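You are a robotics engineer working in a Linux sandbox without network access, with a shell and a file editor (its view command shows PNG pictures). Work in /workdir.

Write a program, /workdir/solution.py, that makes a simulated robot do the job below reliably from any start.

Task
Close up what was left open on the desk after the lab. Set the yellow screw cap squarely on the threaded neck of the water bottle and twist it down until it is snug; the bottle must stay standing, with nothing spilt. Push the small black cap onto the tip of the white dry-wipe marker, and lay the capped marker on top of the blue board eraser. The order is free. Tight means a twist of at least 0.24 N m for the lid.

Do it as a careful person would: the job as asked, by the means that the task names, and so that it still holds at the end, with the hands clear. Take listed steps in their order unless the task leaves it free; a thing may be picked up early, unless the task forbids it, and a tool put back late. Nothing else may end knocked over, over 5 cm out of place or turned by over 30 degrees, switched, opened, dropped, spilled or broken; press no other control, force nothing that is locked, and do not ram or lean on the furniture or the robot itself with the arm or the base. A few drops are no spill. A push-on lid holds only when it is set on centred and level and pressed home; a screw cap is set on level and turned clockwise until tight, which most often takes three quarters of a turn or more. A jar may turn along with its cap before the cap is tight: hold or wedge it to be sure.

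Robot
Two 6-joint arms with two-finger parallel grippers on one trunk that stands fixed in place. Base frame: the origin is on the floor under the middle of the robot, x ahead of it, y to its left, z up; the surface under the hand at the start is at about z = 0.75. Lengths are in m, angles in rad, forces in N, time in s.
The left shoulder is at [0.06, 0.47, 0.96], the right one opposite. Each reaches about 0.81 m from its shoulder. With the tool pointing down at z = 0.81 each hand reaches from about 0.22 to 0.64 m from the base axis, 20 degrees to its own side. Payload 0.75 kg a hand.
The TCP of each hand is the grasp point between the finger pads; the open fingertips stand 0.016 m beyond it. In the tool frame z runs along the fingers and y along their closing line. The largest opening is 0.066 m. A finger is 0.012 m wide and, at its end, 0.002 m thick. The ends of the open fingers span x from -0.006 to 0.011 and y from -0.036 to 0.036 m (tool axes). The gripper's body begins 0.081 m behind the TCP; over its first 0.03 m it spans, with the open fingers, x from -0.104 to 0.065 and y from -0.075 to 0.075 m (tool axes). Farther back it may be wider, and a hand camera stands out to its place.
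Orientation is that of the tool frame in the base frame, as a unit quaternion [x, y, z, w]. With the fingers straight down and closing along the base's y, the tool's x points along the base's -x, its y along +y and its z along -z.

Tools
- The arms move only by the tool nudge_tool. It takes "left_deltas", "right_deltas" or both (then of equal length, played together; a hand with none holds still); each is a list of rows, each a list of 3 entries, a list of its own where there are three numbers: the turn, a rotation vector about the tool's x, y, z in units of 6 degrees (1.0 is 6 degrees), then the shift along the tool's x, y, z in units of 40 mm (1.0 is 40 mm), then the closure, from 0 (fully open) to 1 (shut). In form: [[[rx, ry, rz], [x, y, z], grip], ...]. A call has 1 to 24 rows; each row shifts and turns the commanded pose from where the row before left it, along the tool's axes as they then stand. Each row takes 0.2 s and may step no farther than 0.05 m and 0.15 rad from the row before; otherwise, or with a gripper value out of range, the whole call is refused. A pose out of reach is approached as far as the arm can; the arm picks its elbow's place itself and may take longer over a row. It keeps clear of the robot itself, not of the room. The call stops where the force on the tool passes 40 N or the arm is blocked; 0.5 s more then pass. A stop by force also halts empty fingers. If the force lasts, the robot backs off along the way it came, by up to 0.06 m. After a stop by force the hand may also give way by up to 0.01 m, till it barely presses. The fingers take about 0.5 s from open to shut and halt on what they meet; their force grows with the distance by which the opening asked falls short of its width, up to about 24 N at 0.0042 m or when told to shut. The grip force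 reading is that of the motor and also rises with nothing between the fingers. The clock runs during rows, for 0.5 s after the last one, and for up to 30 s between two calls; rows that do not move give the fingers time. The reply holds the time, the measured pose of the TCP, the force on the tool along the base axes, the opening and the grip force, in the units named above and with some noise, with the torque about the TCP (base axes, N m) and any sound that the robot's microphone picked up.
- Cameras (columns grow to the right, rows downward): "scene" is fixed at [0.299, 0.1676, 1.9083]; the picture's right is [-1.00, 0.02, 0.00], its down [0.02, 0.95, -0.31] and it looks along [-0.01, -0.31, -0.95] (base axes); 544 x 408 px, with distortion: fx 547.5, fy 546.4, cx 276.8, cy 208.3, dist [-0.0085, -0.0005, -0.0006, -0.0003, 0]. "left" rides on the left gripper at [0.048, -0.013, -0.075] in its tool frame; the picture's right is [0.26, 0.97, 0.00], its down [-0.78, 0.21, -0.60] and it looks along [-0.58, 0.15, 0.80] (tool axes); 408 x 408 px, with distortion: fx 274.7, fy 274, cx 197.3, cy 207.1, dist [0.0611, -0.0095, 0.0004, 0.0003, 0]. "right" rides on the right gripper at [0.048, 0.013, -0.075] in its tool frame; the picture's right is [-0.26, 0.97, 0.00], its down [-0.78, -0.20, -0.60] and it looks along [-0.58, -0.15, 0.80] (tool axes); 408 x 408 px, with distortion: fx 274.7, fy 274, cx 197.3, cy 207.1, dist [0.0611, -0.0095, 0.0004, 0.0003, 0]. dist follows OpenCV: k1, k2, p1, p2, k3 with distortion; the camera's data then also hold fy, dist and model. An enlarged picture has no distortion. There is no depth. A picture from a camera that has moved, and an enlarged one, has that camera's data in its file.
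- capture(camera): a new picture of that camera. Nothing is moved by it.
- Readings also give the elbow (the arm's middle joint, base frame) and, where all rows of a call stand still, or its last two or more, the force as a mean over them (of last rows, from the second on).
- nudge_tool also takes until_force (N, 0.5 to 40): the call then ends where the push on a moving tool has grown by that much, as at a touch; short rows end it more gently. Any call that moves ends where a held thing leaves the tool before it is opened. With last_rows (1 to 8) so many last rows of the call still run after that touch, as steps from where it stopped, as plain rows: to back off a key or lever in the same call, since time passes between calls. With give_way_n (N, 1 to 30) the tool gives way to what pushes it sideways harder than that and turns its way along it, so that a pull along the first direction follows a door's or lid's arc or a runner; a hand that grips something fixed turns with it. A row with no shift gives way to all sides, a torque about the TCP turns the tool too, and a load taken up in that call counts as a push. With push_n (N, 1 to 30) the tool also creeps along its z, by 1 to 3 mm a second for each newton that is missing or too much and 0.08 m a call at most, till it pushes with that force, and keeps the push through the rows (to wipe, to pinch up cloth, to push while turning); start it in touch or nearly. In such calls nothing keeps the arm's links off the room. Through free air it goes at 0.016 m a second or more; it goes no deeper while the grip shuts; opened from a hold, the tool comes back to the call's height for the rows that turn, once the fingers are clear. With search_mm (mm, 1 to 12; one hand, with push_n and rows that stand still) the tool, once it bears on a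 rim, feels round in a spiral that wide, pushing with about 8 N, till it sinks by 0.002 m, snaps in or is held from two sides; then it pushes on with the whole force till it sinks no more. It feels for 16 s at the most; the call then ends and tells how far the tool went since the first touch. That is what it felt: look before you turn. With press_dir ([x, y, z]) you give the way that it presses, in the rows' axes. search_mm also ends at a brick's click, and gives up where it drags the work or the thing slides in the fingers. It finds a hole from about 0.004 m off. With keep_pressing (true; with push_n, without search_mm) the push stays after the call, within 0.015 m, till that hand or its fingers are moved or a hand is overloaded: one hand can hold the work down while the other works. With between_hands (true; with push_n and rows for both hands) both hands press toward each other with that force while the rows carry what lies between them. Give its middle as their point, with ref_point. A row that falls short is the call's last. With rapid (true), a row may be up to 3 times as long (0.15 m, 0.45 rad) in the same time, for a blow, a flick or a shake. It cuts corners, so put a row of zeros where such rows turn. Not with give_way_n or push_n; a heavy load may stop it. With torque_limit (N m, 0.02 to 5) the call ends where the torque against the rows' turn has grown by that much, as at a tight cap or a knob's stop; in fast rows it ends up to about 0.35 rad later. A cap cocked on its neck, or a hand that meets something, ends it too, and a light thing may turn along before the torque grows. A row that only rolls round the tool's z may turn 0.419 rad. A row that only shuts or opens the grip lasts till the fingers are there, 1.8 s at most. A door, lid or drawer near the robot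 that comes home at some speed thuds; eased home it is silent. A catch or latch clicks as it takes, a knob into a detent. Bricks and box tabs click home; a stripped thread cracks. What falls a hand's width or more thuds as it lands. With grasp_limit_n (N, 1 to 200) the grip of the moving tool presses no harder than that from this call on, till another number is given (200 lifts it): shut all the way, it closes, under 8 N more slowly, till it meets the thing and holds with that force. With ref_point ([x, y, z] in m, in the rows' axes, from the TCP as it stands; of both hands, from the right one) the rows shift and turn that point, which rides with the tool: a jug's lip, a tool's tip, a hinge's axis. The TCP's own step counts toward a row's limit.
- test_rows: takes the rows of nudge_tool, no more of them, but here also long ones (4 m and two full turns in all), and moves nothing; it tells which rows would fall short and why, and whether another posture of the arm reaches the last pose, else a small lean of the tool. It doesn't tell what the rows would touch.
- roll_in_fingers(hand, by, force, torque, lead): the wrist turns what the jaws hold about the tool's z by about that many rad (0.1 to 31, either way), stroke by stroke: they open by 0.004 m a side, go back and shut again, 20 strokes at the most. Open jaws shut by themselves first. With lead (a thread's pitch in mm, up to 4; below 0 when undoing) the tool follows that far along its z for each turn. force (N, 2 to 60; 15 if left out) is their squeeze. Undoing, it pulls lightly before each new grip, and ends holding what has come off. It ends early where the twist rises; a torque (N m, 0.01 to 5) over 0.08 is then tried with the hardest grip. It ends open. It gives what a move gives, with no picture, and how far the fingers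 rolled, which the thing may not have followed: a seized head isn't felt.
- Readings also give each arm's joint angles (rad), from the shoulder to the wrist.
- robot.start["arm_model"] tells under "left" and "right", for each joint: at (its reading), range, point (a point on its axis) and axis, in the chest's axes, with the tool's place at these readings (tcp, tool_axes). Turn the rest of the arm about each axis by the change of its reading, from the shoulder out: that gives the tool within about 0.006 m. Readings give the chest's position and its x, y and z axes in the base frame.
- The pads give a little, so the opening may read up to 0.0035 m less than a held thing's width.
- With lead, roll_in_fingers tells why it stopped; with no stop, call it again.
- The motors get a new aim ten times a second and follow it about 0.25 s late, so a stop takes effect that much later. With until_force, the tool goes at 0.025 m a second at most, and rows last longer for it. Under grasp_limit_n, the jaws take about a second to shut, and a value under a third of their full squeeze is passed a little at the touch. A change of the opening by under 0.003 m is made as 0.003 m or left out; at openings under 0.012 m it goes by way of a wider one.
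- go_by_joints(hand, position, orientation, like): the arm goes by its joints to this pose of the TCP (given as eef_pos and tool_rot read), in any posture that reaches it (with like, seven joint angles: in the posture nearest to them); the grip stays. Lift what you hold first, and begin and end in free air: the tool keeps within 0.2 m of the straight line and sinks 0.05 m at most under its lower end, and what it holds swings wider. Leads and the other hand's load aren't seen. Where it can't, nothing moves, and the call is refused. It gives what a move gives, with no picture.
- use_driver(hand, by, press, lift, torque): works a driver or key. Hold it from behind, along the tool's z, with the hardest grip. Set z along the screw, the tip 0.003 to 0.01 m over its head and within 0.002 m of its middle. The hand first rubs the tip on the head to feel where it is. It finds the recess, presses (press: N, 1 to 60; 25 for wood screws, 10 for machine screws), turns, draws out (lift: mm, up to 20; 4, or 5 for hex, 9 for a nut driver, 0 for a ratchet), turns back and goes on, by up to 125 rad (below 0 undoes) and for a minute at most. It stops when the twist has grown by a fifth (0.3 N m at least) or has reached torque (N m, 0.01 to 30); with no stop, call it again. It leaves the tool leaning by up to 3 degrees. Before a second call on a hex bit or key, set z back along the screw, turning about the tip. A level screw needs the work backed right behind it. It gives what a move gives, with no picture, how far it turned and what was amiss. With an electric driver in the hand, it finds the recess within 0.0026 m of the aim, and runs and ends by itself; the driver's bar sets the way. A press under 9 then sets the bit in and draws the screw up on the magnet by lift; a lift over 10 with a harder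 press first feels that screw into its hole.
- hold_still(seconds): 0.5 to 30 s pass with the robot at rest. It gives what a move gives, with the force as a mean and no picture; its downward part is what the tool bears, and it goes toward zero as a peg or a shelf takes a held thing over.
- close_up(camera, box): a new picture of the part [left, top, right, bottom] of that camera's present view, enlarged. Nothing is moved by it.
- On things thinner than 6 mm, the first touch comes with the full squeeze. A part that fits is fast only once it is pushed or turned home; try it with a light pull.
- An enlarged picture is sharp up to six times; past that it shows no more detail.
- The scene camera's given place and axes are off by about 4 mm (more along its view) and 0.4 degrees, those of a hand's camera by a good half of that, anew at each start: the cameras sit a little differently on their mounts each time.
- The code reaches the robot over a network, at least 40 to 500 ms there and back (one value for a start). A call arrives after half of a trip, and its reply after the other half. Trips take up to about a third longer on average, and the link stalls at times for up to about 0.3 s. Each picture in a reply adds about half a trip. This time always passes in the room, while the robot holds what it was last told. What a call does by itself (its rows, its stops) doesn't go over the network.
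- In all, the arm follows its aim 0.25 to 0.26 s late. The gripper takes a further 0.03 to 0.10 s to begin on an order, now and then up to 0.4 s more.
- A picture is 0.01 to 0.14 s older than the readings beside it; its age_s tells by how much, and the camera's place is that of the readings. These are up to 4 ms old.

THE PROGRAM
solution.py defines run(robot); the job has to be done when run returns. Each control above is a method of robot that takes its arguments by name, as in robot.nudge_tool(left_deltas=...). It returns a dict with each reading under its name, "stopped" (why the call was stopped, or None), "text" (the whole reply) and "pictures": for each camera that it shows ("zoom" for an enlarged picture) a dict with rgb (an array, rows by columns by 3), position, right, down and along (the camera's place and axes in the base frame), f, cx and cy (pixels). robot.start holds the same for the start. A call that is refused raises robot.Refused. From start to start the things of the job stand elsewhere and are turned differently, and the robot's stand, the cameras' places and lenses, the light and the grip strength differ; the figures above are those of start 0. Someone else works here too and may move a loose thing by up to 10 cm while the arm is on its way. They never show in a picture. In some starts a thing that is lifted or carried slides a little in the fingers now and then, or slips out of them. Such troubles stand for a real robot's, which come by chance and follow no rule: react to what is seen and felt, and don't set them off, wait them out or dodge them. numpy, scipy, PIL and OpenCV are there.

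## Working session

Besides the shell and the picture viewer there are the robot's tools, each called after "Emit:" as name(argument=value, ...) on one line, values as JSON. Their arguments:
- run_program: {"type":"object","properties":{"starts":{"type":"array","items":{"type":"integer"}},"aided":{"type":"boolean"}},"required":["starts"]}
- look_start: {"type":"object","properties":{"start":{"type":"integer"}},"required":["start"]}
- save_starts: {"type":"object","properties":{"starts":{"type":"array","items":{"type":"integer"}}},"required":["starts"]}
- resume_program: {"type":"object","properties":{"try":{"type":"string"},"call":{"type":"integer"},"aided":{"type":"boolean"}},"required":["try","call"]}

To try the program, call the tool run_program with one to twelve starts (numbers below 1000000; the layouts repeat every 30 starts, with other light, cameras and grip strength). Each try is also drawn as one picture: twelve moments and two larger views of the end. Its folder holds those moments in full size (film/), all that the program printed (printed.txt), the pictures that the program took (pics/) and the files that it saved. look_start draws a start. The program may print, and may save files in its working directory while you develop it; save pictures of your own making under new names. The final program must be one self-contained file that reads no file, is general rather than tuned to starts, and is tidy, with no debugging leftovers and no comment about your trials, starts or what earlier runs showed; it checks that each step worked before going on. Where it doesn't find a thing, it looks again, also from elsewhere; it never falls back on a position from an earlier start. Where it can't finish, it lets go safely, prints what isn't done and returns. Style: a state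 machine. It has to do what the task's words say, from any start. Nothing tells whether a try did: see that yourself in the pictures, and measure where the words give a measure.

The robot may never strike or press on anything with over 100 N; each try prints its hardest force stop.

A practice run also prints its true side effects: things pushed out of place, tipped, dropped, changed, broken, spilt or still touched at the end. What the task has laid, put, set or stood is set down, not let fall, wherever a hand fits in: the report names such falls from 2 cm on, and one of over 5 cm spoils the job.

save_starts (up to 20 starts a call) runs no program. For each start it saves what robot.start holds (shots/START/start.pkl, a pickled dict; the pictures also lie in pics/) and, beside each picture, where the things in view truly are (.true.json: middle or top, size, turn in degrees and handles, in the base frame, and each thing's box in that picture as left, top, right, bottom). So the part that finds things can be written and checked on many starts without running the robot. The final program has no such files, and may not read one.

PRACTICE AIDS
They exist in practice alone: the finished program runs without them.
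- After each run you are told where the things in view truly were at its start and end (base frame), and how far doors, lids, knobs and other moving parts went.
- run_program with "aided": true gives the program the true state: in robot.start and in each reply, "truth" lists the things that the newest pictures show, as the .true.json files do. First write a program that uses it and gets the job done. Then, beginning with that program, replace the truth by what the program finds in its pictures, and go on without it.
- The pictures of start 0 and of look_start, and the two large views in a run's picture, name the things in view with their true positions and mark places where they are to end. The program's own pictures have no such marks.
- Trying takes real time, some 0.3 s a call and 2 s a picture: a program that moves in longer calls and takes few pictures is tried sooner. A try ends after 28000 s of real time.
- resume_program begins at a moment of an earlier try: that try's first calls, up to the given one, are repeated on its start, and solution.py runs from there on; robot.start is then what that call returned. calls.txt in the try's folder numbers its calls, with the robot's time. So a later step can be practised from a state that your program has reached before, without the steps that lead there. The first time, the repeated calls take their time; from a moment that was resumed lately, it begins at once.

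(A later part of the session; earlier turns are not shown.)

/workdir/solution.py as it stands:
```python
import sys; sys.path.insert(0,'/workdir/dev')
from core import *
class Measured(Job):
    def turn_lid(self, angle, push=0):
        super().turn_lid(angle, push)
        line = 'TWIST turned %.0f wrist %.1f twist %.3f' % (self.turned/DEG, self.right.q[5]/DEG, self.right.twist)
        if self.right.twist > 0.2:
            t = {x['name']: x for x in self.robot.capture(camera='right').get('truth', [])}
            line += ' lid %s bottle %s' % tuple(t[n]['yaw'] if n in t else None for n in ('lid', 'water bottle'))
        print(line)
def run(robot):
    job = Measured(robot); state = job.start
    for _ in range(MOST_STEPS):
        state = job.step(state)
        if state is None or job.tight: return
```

Emit:
run_program(starts=[420,429,436,448], aided=true)

```text
start 420: the program ran to its end; ended at 529 s after 441 calls; force stops 0; side effects: spare water was pushed out of place; picture: runs/045_start420/film.png
truly, at the start (base frame, m): dry-wipe marker middle [0.541, -0.073, 0.758], turned -45.0 degrees; board eraser middle [0.289, -0.226, 0.764], turned 99.0 degrees; water bottle middle [0.316, -0.366, 0.856], turned -38.0 degrees; microphone mute key middle [0.264, -0.54, 0.925], slid to -0.0 (shut 0.0, open 0.002); microphone head middle [0.264, -0.54, 0.87], turned to -0.0 degrees (shut 0.0, open 35.0); monitor screen middle [0.565, -0.657, 1.033], turned to -0.0 degrees (shut 0.0, open 15.0); kit leaflet middle [0.386, -0.443, 0.751], its own corners [[0.296, -0.453, 0.75], [0.366, -0.531, 0.751], [0.476, -0.432, 0.75], [0.406, -0.354, 0.75]], 100% lying open; desk microphone middle [0.264, -0.54, 0.8], turned -45.0 degrees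; lid middle [0.24, -0.311, 0.756], turned -45.0 degrees; phone home key middle [0.503, -0.433, 0.761], slid to -0.0 (shut 0.0, open 0.002); microphone cord middle [0.398, -0.617, 0.781]; pen middle [0.534, -0.489, 0.765], turned -42.0 degrees; mobile phone middle [0.55, -0.479, 0.755], turned -45.0 degrees; white bottle cap middle [0.301, -0.654, 0.76], turned -45.0 degrees; paper scrap middle [0.38, -0.663, 0.751], its own corners [[0.349, -0.644, 0.751], [0.374, -0.698, 0.751], [0.41, -0.681, 0.751], [0.385, -0.627, 0.75]], 100% lying open; blue toy car middle [0.172, -0.649, 0.762], turned -146.0 degrees
truly, at the end (base frame, m): dry-wipe marker middle [0.287, -0.218, 0.787], turned 9.0 degrees; board eraser middle [0.289, -0.226, 0.764], turned 99.0 degrees; water bottle middle [0.375, -0.141, 0.856], turned -38.0 degrees; lid middle [0.375, -0.141, 0.96], turned 80.0 degrees; marker cap middle [0.277, -0.164, 0.788], turned -171.0 degrees; kit leaflet middle [0.386, -0.443, 0.751], its own corners [[0.296, -0.453, 0.75], [0.366, -0.531, 0.751], [0.476, -0.432, 0.75], [0.406, -0.354, 0.75]], 100% lying open; phone home key middle [0.503, -0.433, 0.761], slid to -0.0 (shut 0.0, open 0.002); top left desk drawer middle [0.503, -0.165, 0.614], slid to 0.0 (shut 0.0, open 0.4); microphone mute key middle [0.264, -0.54, 0.925], slid to -0.0 (shut 0.0, open 0.002); microphone head middle [0.264, -0.54, 0.87], turned to -0.0 degrees (shut 0.0, open 35.0); pen middle [0.534, -0.489, 0.765], turned -42.0 degrees
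truly, parts that move: microphone mute key slides from 0 (shut) to 2 (open) mm: -0 at the start, -0 to -0 on the way, -0 at the end; microphone head turns from 0 (shut) to 35 (open) degrees: -0 at the start, -0 to -0 on the way, -0 at the end; monitor screen turns from 0 (shut) to 15 (open) degrees: -0 at the start, -0 to -0 on the way, -0 at the end; phone home key slides from 0 (shut) to 2 (open) mm: -0 at the start, -0 to -0 on the way, -0 at the end; top left desk drawer slides from 0 (shut) to 400 (open) mm: 0 at the start, 0 to 0 on the way, 0 at the end; blue car rear right wheel turns from 0 (shut) to 360 (open) degrees: 2.1 at the start, 2.1 to 2.1 on the way, 2.1 at the end; middle left desk drawer slides from 0 (shut) to 400 (open) mm: 0 at the start, 0 to 0 on the way, 0 at the end
TWIST turned 10 wrist -152.6 twist 0.063
TWIST turned 20 wrist -142.0 twist 0.002
TWIST turned 30 wrist -131.5 twist 0.095
TWIST turned 40 wrist -121.4 twist 0.087
TWIST turned 50 wrist -111.7 twist 0.105
TWIST turned 60 wrist -101.3 twist 0.032
TWIST turned 70 wrist -91.3 twist 0.038
TWIST turned 80 wrist -81.5 twist 0.095
TWIST turned 90 wrist -71.6 twist 0.063
TWIST turned 100 wrist -61.8 twist 0.009
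TWIST turned 110 wrist -52.0 twist 0.126
TWIST turned 120 wrist -42.4 twist 0.028
TWIST turned 130 wrist -32.5 twist 0.062
TWIST turned 140 wrist -23.0 twist 0.054
TWIST turned 150 wrist -13.3 twist 0.081
TWIST turned 160 wrist -3.3 twist 0.083
TWIST turned 170 wrist 6.5 twist 0.054
TWIST turned 180 wrist 16.4 twist 0.094
TWIST turned 190 wrist 25.8 twist 0.099
TWIST turned 200 wrist 35.6 twist 0.078
TWIST turned 210 wrist 45.4 twist 0.100
TWIST turned 220 wrist 55.0 twist 0.121
TWIST turned 230 wrist 64.9 twist 0.099
TWIST turned 240 wrist 75.0 twist 0.062
TWIST turned 250 wrist 84.2 twist 0.225 lid 97.0 bottle -39.0
TWIST turned 252 wrist 86.4 twist 0.275 lid 95.0 bottle -39.0
TWIST turned 255 wrist 88.8 twist 0.334 lid 92.0 bottle -39.0
TWIST turned 257 wrist 91.0 twist 0.406 lid 90.0 bottle -39.0
TWIST turned 260 wrist 93.5 twist 0.376 lid 88.0 bottle -39.0
TWIST turned 262 wrist 95.6 twist 0.420 lid 85.0 bottle -39.0
TWIST turned 265 wrist 97.8 twist 0.451 lid 83.0 bottle -39.0
TWIST turned 267 wrist 100.5 twist 0.502 lid 81.0 bottle -39.0
TWIST turned 270 wrist 103.0 twist 0.500 lid 79.0 bottle -39.0

start 429: the program ran to its end; ended at 517 s after 408 calls; force stops 0; side effects: none; picture: runs/045_start429/film.png
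truly, at the start (base frame, m): dry-wipe marker middle [0.541, -0.073, 0.758], turned -45.0 degrees; board eraser middle [0.278, -0.207, 0.764], turned 167.0 degrees; water bottle middle [0.402, -0.24, 0.856], turned 32.0 degrees; microphone mute key middle [0.264, -0.539, 0.925], slid to -0.0 (shut 0.0, open 0.002); microphone head middle [0.264, -0.539, 0.87], turned to -0.0 degrees (shut 0.0, open 35.0); lid middle [0.241, -0.311, 0.756], turned -45.0 degrees; marker cap middle [0.383, -0.128, 0.767], turned -45.0 degrees; kit leaflet middle [0.386, -0.442, 0.751], its own corners [[0.296, -0.453, 0.75], [0.366, -0.531, 0.751], [0.476, -0.432, 0.75], [0.406, -0.354, 0.75]], 100% lying open
truly, at the end (base frame, m): dry-wipe marker middle [0.267, -0.204, 0.787], turned 77.0 degrees; board eraser middle [0.278, -0.207, 0.764], turned 167.0 degrees; water bottle middle [0.381, -0.141, 0.856], turned 31.0 degrees; lid middle [0.381, -0.141, 0.96], turned 63.0 degrees; marker cap middle [0.213, -0.192, 0.788], turned -103.0 degrees; kit leaflet middle [0.386, -0.442, 0.751], its own corners [[0.296, -0.453, 0.75], [0.366, -0.531, 0.751], [0.476, -0.432, 0.75], [0.406, -0.354, 0.75]], 100% lying open; phone home key middle [0.504, -0.433, 0.761], slid to -0.0 (shut 0.0, open 0.002); top left desk drawer middle [0.503, -0.165, 0.614], slid to 0.0 (shut 0.0, open 0.4); microphone mute key middle [0.264, -0.539, 0.925], slid to -0.0 (shut 0.0, open 0.002); microphone head middle [0.264, -0.539, 0.87], turned to -0.0 degrees (shut 0.0, open 35.0); pen middle [0.534, -0.488, 0.765], turned -42.0 degrees
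truly, parts that move: microphone mute key slides from 0 (shut) to 2 (open) mm: -0 at the start, -0 to -0 on the way, -0 at the end; microphone head turns from 0 (shut) to 35 (open) degrees: -0 at the start, -0 to -0 on the way, -0 at the end; monitor screen turns from 0 (shut) to 15 (open) degrees: -0 at the start, -0 to -0 on the way, -0 at the end; phone home key slides from 0 (shut) to 2 (open) mm: -0 at the start, -0 to -0 on the way, -0 at the end; top left desk drawer slides from 0 (shut) to 400 (open) mm: 0 at the start, 0 to 0 on the way, 0 at the end; blue car rear right wheel turns from 0 (shut) to 360 (open) degrees: 2.1 at the start, 2.1 to 2.1 on the way, 2.1 at the end; middle left desk drawer slides from 0 (shut) to 400 (open) mm: 0 at the start, 0 to 0 on the way, 0 at the end
TWIST turned 10 wrist -138.1 twist 0.054
TWIST turned 20 wrist -127.6 twist 0.022
TWIST turned 30 wrist -117.7 twist 0.046
TWIST turned 40 wrist -107.3 twist 0.032
TWIST turned 50 wrist -97.3 twist 0.063
TWIST turned 60 wrist -87.2 twist 0.058
TWIST turned 70 wrist -77.8 twist 0.073
TWIST turned 80 wrist -67.6 twist 0.043
TWIST turned 90 wrist -58.0 twist 0.092
TWIST turned 100 wrist -48.4 twist 0.060
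TWIST turned 110 wrist -38.9 twist 0.060
TWIST turned 120 wrist -28.8 twist 0.051
TWIST turned 130 wrist -19.1 twist 0.066
TWIST turned 140 wrist -9.6 twist 0.042
TWIST turned 150 wrist 0.4 twist 0.107
TWIST turned 160 wrist 10.0 twist 0.086
TWIST turned 170 wrist 20.1 twist 0.075
TWIST turned 180 wrist 29.7 twist 0.084
TWIST turned 190 wrist 39.3 twist 0.072
TWIST turned 200 wrist 49.0 twist 0.114
TWIST turned 210 wrist 58.8 twist 0.092
TWIST turned 220 wrist 68.9 twist 0.097
TWIST turned 230 wrist 79.1 twist 0.104
TWIST turned 240 wrist 89.1 twist 0.054
TWIST turned 250 wrist 99.0 twist 0.229 lid 79.0 bottle 33.0
TWIST turned 252 wrist 100.9 twist 0.286 lid 77.0 bottle 33.0
TWIST turned 255 wrist 103.6 twist 0.342 lid 74.0 bottle 33.0
TWIST turned 257 wrist 105.8 twist 0.419 lid 72.0 bottle 33.0
TWIST turned 260 wrist 108.3 twist 0.389 lid 70.0 bottle 33.0
TWIST turned 262 wrist 110.7 twist 0.427 lid 68.0 bottle 32.0
TWIST turned 265 wrist 113.2 twist 0.494 lid 65.0 bottle 32.0
TWIST turned 267 wrist 115.5 twist 0.568 lid 63.0 bottle 32.0

start 436: the program ran to its end; ended at 555 s after 503 calls; force stops 0; side effects: spare water was pushed out of place; picture: runs/045_start436/film.png
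truly, at the start (base frame, m): dry-wipe marker middle [0.541, -0.073, 0.758], turned -45.0 degrees; board eraser middle [0.314, -0.194, 0.764], turned 53.0 degrees; water bottle middle [0.452, -0.279, 0.856], turned 26.0 degrees; microphone mute key middle [0.264, -0.54, 0.925], slid to -0.0 (shut 0.0, open 0.002); microphone head middle [0.264, -0.54, 0.87], turned to -0.0 degrees (shut 0.0, open 35.0); monitor screen middle [0.565, -0.657, 1.033], turned to -0.0 degrees (shut 0.0, open 15.0); kit leaflet middle [0.386, -0.443, 0.751], its own corners [[0.296, -0.453, 0.75], [0.366, -0.531, 0.751], [0.476, -0.432, 0.75], [0.406, -0.354, 0.75]], 100% lying open; desk microphone middle [0.264, -0.54, 0.8], turned -45.0 degrees; microphone cord middle [0.398, -0.617, 0.781]; phone home key middle [0.503, -0.433, 0.761], slid to -0.0 (shut 0.0, open 0.002); lid middle [0.24, -0.311, 0.756], turned -45.0 degrees; pen middle [0.534, -0.489, 0.765], turned -42.0 degrees; white bottle cap middle [0.301, -0.654, 0.76], turned -45.0 degrees; mobile phone middle [0.55, -0.479, 0.755], turned -45.0 degrees
truly, at the end (base frame, m): dry-wipe marker middle [0.32, -0.184, 0.787], turned -37.0 degrees; board eraser middle [0.314, -0.194, 0.764], turned 53.0 degrees; water bottle middle [0.424, -0.117, 0.856], turned 24.0 degrees; lid middle [0.424, -0.117, 0.96], turned 49.0 degrees; marker cap middle [0.354, -0.14, 0.787], turned -37.0 degrees; phone home key middle [0.503, -0.433, 0.761], slid to -0.0 (shut 0.0, open 0.002); top left desk drawer middle [0.503, -0.165, 0.614], slid to 0.0 (shut 0.0, open 0.4); kit leaflet middle [0.386, -0.443, 0.751], its own corners [[0.296, -0.453, 0.75], [0.366, -0.531, 0.751], [0.476, -0.432, 0.75], [0.406, -0.354, 0.75]], 100% lying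 open
truly, parts that move: microphone mute key slides from 0 (shut) to 2 (open) mm: -0 at the start, -0 to -0 on the way, -0 at the end; microphone head turns from 0 (shut) to 35 (open) degrees: -0 at the start, -0 to -0 on the way, -0 at the end; monitor screen turns from 0 (shut) to 15 (open) degrees: -0 at the start, -0 to -0 on the way, -0 at the end; phone home key slides from 0 (shut) to 2 (open) mm: -0 at the start, -0 to -0 on the way, -0 at the end; top left desk drawer slides from 0 (shut) to 400 (open) mm: 0 at the start, 0 to 0 on the way, 0 at the end; blue car rear right wheel turns from 0 (shut) to 360 (open) degrees: 2.1 at the start, 2.1 to 2.1 on the way, 2.1 at the end; middle left desk drawer slides from 0 (shut) to 400 (open) mm: 0 at the start, 0 to 0 on the way, 0 at the end
TWIST turned 10 wrist -124.1 twist 0.056
TWIST turned 20 wrist -113.8 twist 0.026
TWIST turned 30 wrist -103.9 twist 0.115
TWIST turned 40 wrist -93.7 twist 0.050
TWIST turned 50 wrist -84.4 twist 0.112
TWIST turned 60 wrist -74.2 twist 0.089
TWIST turned 70 wrist -64.3 twist 0.068
TWIST turned 80 wrist -54.4 twist 0.070
TWIST turned 90 wrist -44.7 twist 0.056
TWIST turned 100 wrist -35.0 twist 0.069
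TWIST turned 110 wrist -25.1 twist 0.060
TWIST turned 120 wrist -15.2 twist 0.068
TWIST turned 130 wrist -5.2 twist 0.096
TWIST turned 140 wrist 4.3 twist 0.026
TWIST turned 150 wrist 14.0 twist 0.046
TWIST turned 160 wrist 23.6 twist 0.081
TWIST turned 170 wrist 33.7 twist 0.046
TWIST turned 180 wrist 43.3 twist 0.048
TWIST turned 190 wrist 53.3 twist 0.071
TWIST turned 200 wrist 63.2 twist 0.042
TWIST turned 210 wrist 73.2 twist 0.071
TWIST turned 220 wrist 83.4 twist 0.030
TWIST turned 230 wrist 92.6 twist 0.039
TWIST turned 240 wrist 103.0 twist 0.016
TWIST turned 250 wrist 112.7 twist 0.141
TWIST turned 260 wrist 122.1 twist 0.300 lid 58.0 bottle 26.0
TWIST turned 262 wrist 124.6 twist 0.355 lid 56.0 bottle 26.0
TWIST turned 265 wrist 127.1 twist 0.437 lid 53.0 bottle 26.0
TWIST turned 267 wrist 129.4 twist 0.449 lid 51.0 bottle 25.0
TWIST turned 270 wrist 131.7 twist 0.521 lid 49.0 bottle 25.0

start 448: the program ran to its end; ended at 427 s after 402 calls; force stops 0; side effects: spare water was pushed out of place; picture: runs/045_start448/film.png
truly, at the start (base frame, m): dry-wipe marker middle [0.541, -0.073, 0.758], turned -45.0 degrees; board eraser middle [0.339, -0.078, 0.764], turned -140.0 degrees; water bottle middle [0.252, -0.422, 0.856], turned 117.0 degrees; microphone mute key middle [0.264, -0.54, 0.925], slid to -0.0 (shut 0.0, open 0.002); microphone head middle [0.264, -0.54, 0.87], turned to -0.0 degrees (shut 0.0, open 35.0); monitor screen middle [0.565, -0.657, 1.033], turned to -0.0 degrees (shut 0.0, open 15.0); kit leaflet middle [0.386, -0.443, 0.751], its own corners [[0.296, -0.453, 0.75], [0.366, -0.531, 0.751], [0.476, -0.432, 0.75], [0.406, -0.354, 0.75]], 100% lying open; lid middle [0.24, -0.311, 0.756],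 turned -45.0 degrees; desk microphone middle [0.264, -0.54, 0.8], turned -45.0 degrees; phone home key middle [0.503, -0.433, 0.761], slid to -0.0 (shut 0.0, open 0.002); microphone cord middle [0.398, -0.617, 0.781]; pen middle [0.534, -0.489, 0.765], turned -42.0 degrees; mobile phone middle [0.55, -0.479, 0.755], turned -45.0 degrees; marker cap middle [0.383, -0.128, 0.767], turned -45.0 degrees; white bottle cap middle [0.301, -0.654, 0.76], turned -45.0 degrees
truly, at the end (base frame, m): dry-wipe marker middle [0.33, -0.088, 0.787], turned -49.0 degrees; board eraser middle [0.339, -0.079, 0.764], turned -140.0 degrees; water bottle middle [0.396, -0.155, 0.856], turned 116.0 degrees; lid middle [0.396, -0.155, 0.96], turned 59.0 degrees; marker cap middle [0.287, -0.123, 0.787], turned 131.0 degrees; kit leaflet middle [0.386, -0.443, 0.751], its own corners [[0.296, -0.453, 0.75], [0.366, -0.531, 0.751], [0.476, -0.432, 0.75], [0.406, -0.354, 0.75]], 100% lying open; phone home key middle [0.503, -0.433, 0.761], slid to -0.0 (shut 0.0, open 0.002); top left desk drawer middle [0.503, -0.165, 0.614], slid to 0.0 (shut 0.0, open 0.4); microphone head middle [0.264, -0.54, 0.87], turned to -0.0 degrees (shut 0.0, open 35.0); pen middle [0.534, -0.489, 0.765], turned -42.0 degrees; mobile phone middle [0.55, -0.479, 0.755], turned -45.0 degrees
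truly, parts that move: microphone mute key slides from 0 (shut) to 2 (open) mm: -0 at the start, -0 to -0 on the way, -0 at the end; microphone head turns from 0 (shut) to 35 (open) degrees: -0 at the start, -0 to -0 on the way, -0 at the end; monitor screen turns from 0 (shut) to 15 (open) degrees: -0 at the start, -0 to -0 on the way, -0 at the end; phone home key slides from 0 (shut) to 2 (open) mm: -0 at the start, -0 to -0 on the way, -0 at the end; top left desk drawer slides from 0 (shut) to 400 (open) mm: 0 at the start, 0 to 0 on the way, 0 at the end; blue car rear right wheel turns from 0 (shut) to 360 (open) degrees: 2.1 at the start, 2.1 to 2.1 on the way, 2.1 at the end; middle left desk drawer slides from 0 (shut) to 400 (open) mm: 0 at the start, 0 to 0 on the way, 0 at the end
TWIST turned 10 wrist -140.3 twist 0.066
TWIST turned 20 wrist -129.8 twist 0.053
TWIST turned 30 wrist -119.7 twist 0.042
TWIST turned 40 wrist -109.6 twist 0.028
TWIST turned 50 wrist -99.7 twist 0.069
TWIST turned 60 wrist -89.4 twist 0.079
TWIST turned 70 wrist -79.4 twist 0.100
TWIST turned 80 wrist -69.5 twist 0.066
TWIST turned 90 wrist -60.0 twist 0.073
TWIST turned 100 wrist -49.7 twist 0.063
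TWIST turned 110 wrist -40.4 twist 0.106
TWIST turned 120 wrist -30.5 twist 0.040
TWIST turned 130 wrist -20.7 twist 0.068
TWIST turned 140 wrist -10.8 twist 0.028
TWIST turned 150 wrist -1.2 twist 0.060
TWIST turned 160 wrist 8.5 twist 0.109
TWIST turned 170 wrist 18.4 twist 0.053
TWIST turned 180 wrist 28.4 twist 0.068
TWIST turned 190 wrist 37.9 twist 0.073
TWIST turned 200 wrist 47.9 twist 0.012
TWIST turned 210 wrist 57.7 twist 0.084
TWIST turned 220 wrist 67.4 twist 0.054
TWIST turned 230 wrist 77.3 twist 0.102
TWIST turned 240 wrist 87.1 twist 0.095
TWIST turned 250 wrist 97.2 twist 0.160
TWIST turned 260 wrist 106.4 twist 0.283 lid 70.0 bottle 117.0
TWIST turned 262 wrist 109.0 twist 0.439 lid 67.0 bottle 117.0
TWIST turned 265 wrist 111.6 twist 0.431 lid 65.0 bottle 117.0
TWIST turned 267 wrist 113.8 twist 0.453 lid 63.0 bottle 117.0
TWIST turned 270 wrist 115.8 twist 0.504 lid 61.0 bottle 117.0
TWIST turned 272 wrist 118.3 twist 0.505 lid 59.0 bottle 117.0
```

```bash
cd /workdir && cp dev/final_044.py solution.py && cmp solution.py runs/044_start420/solution.py && echo restored
```

```text
restored
```

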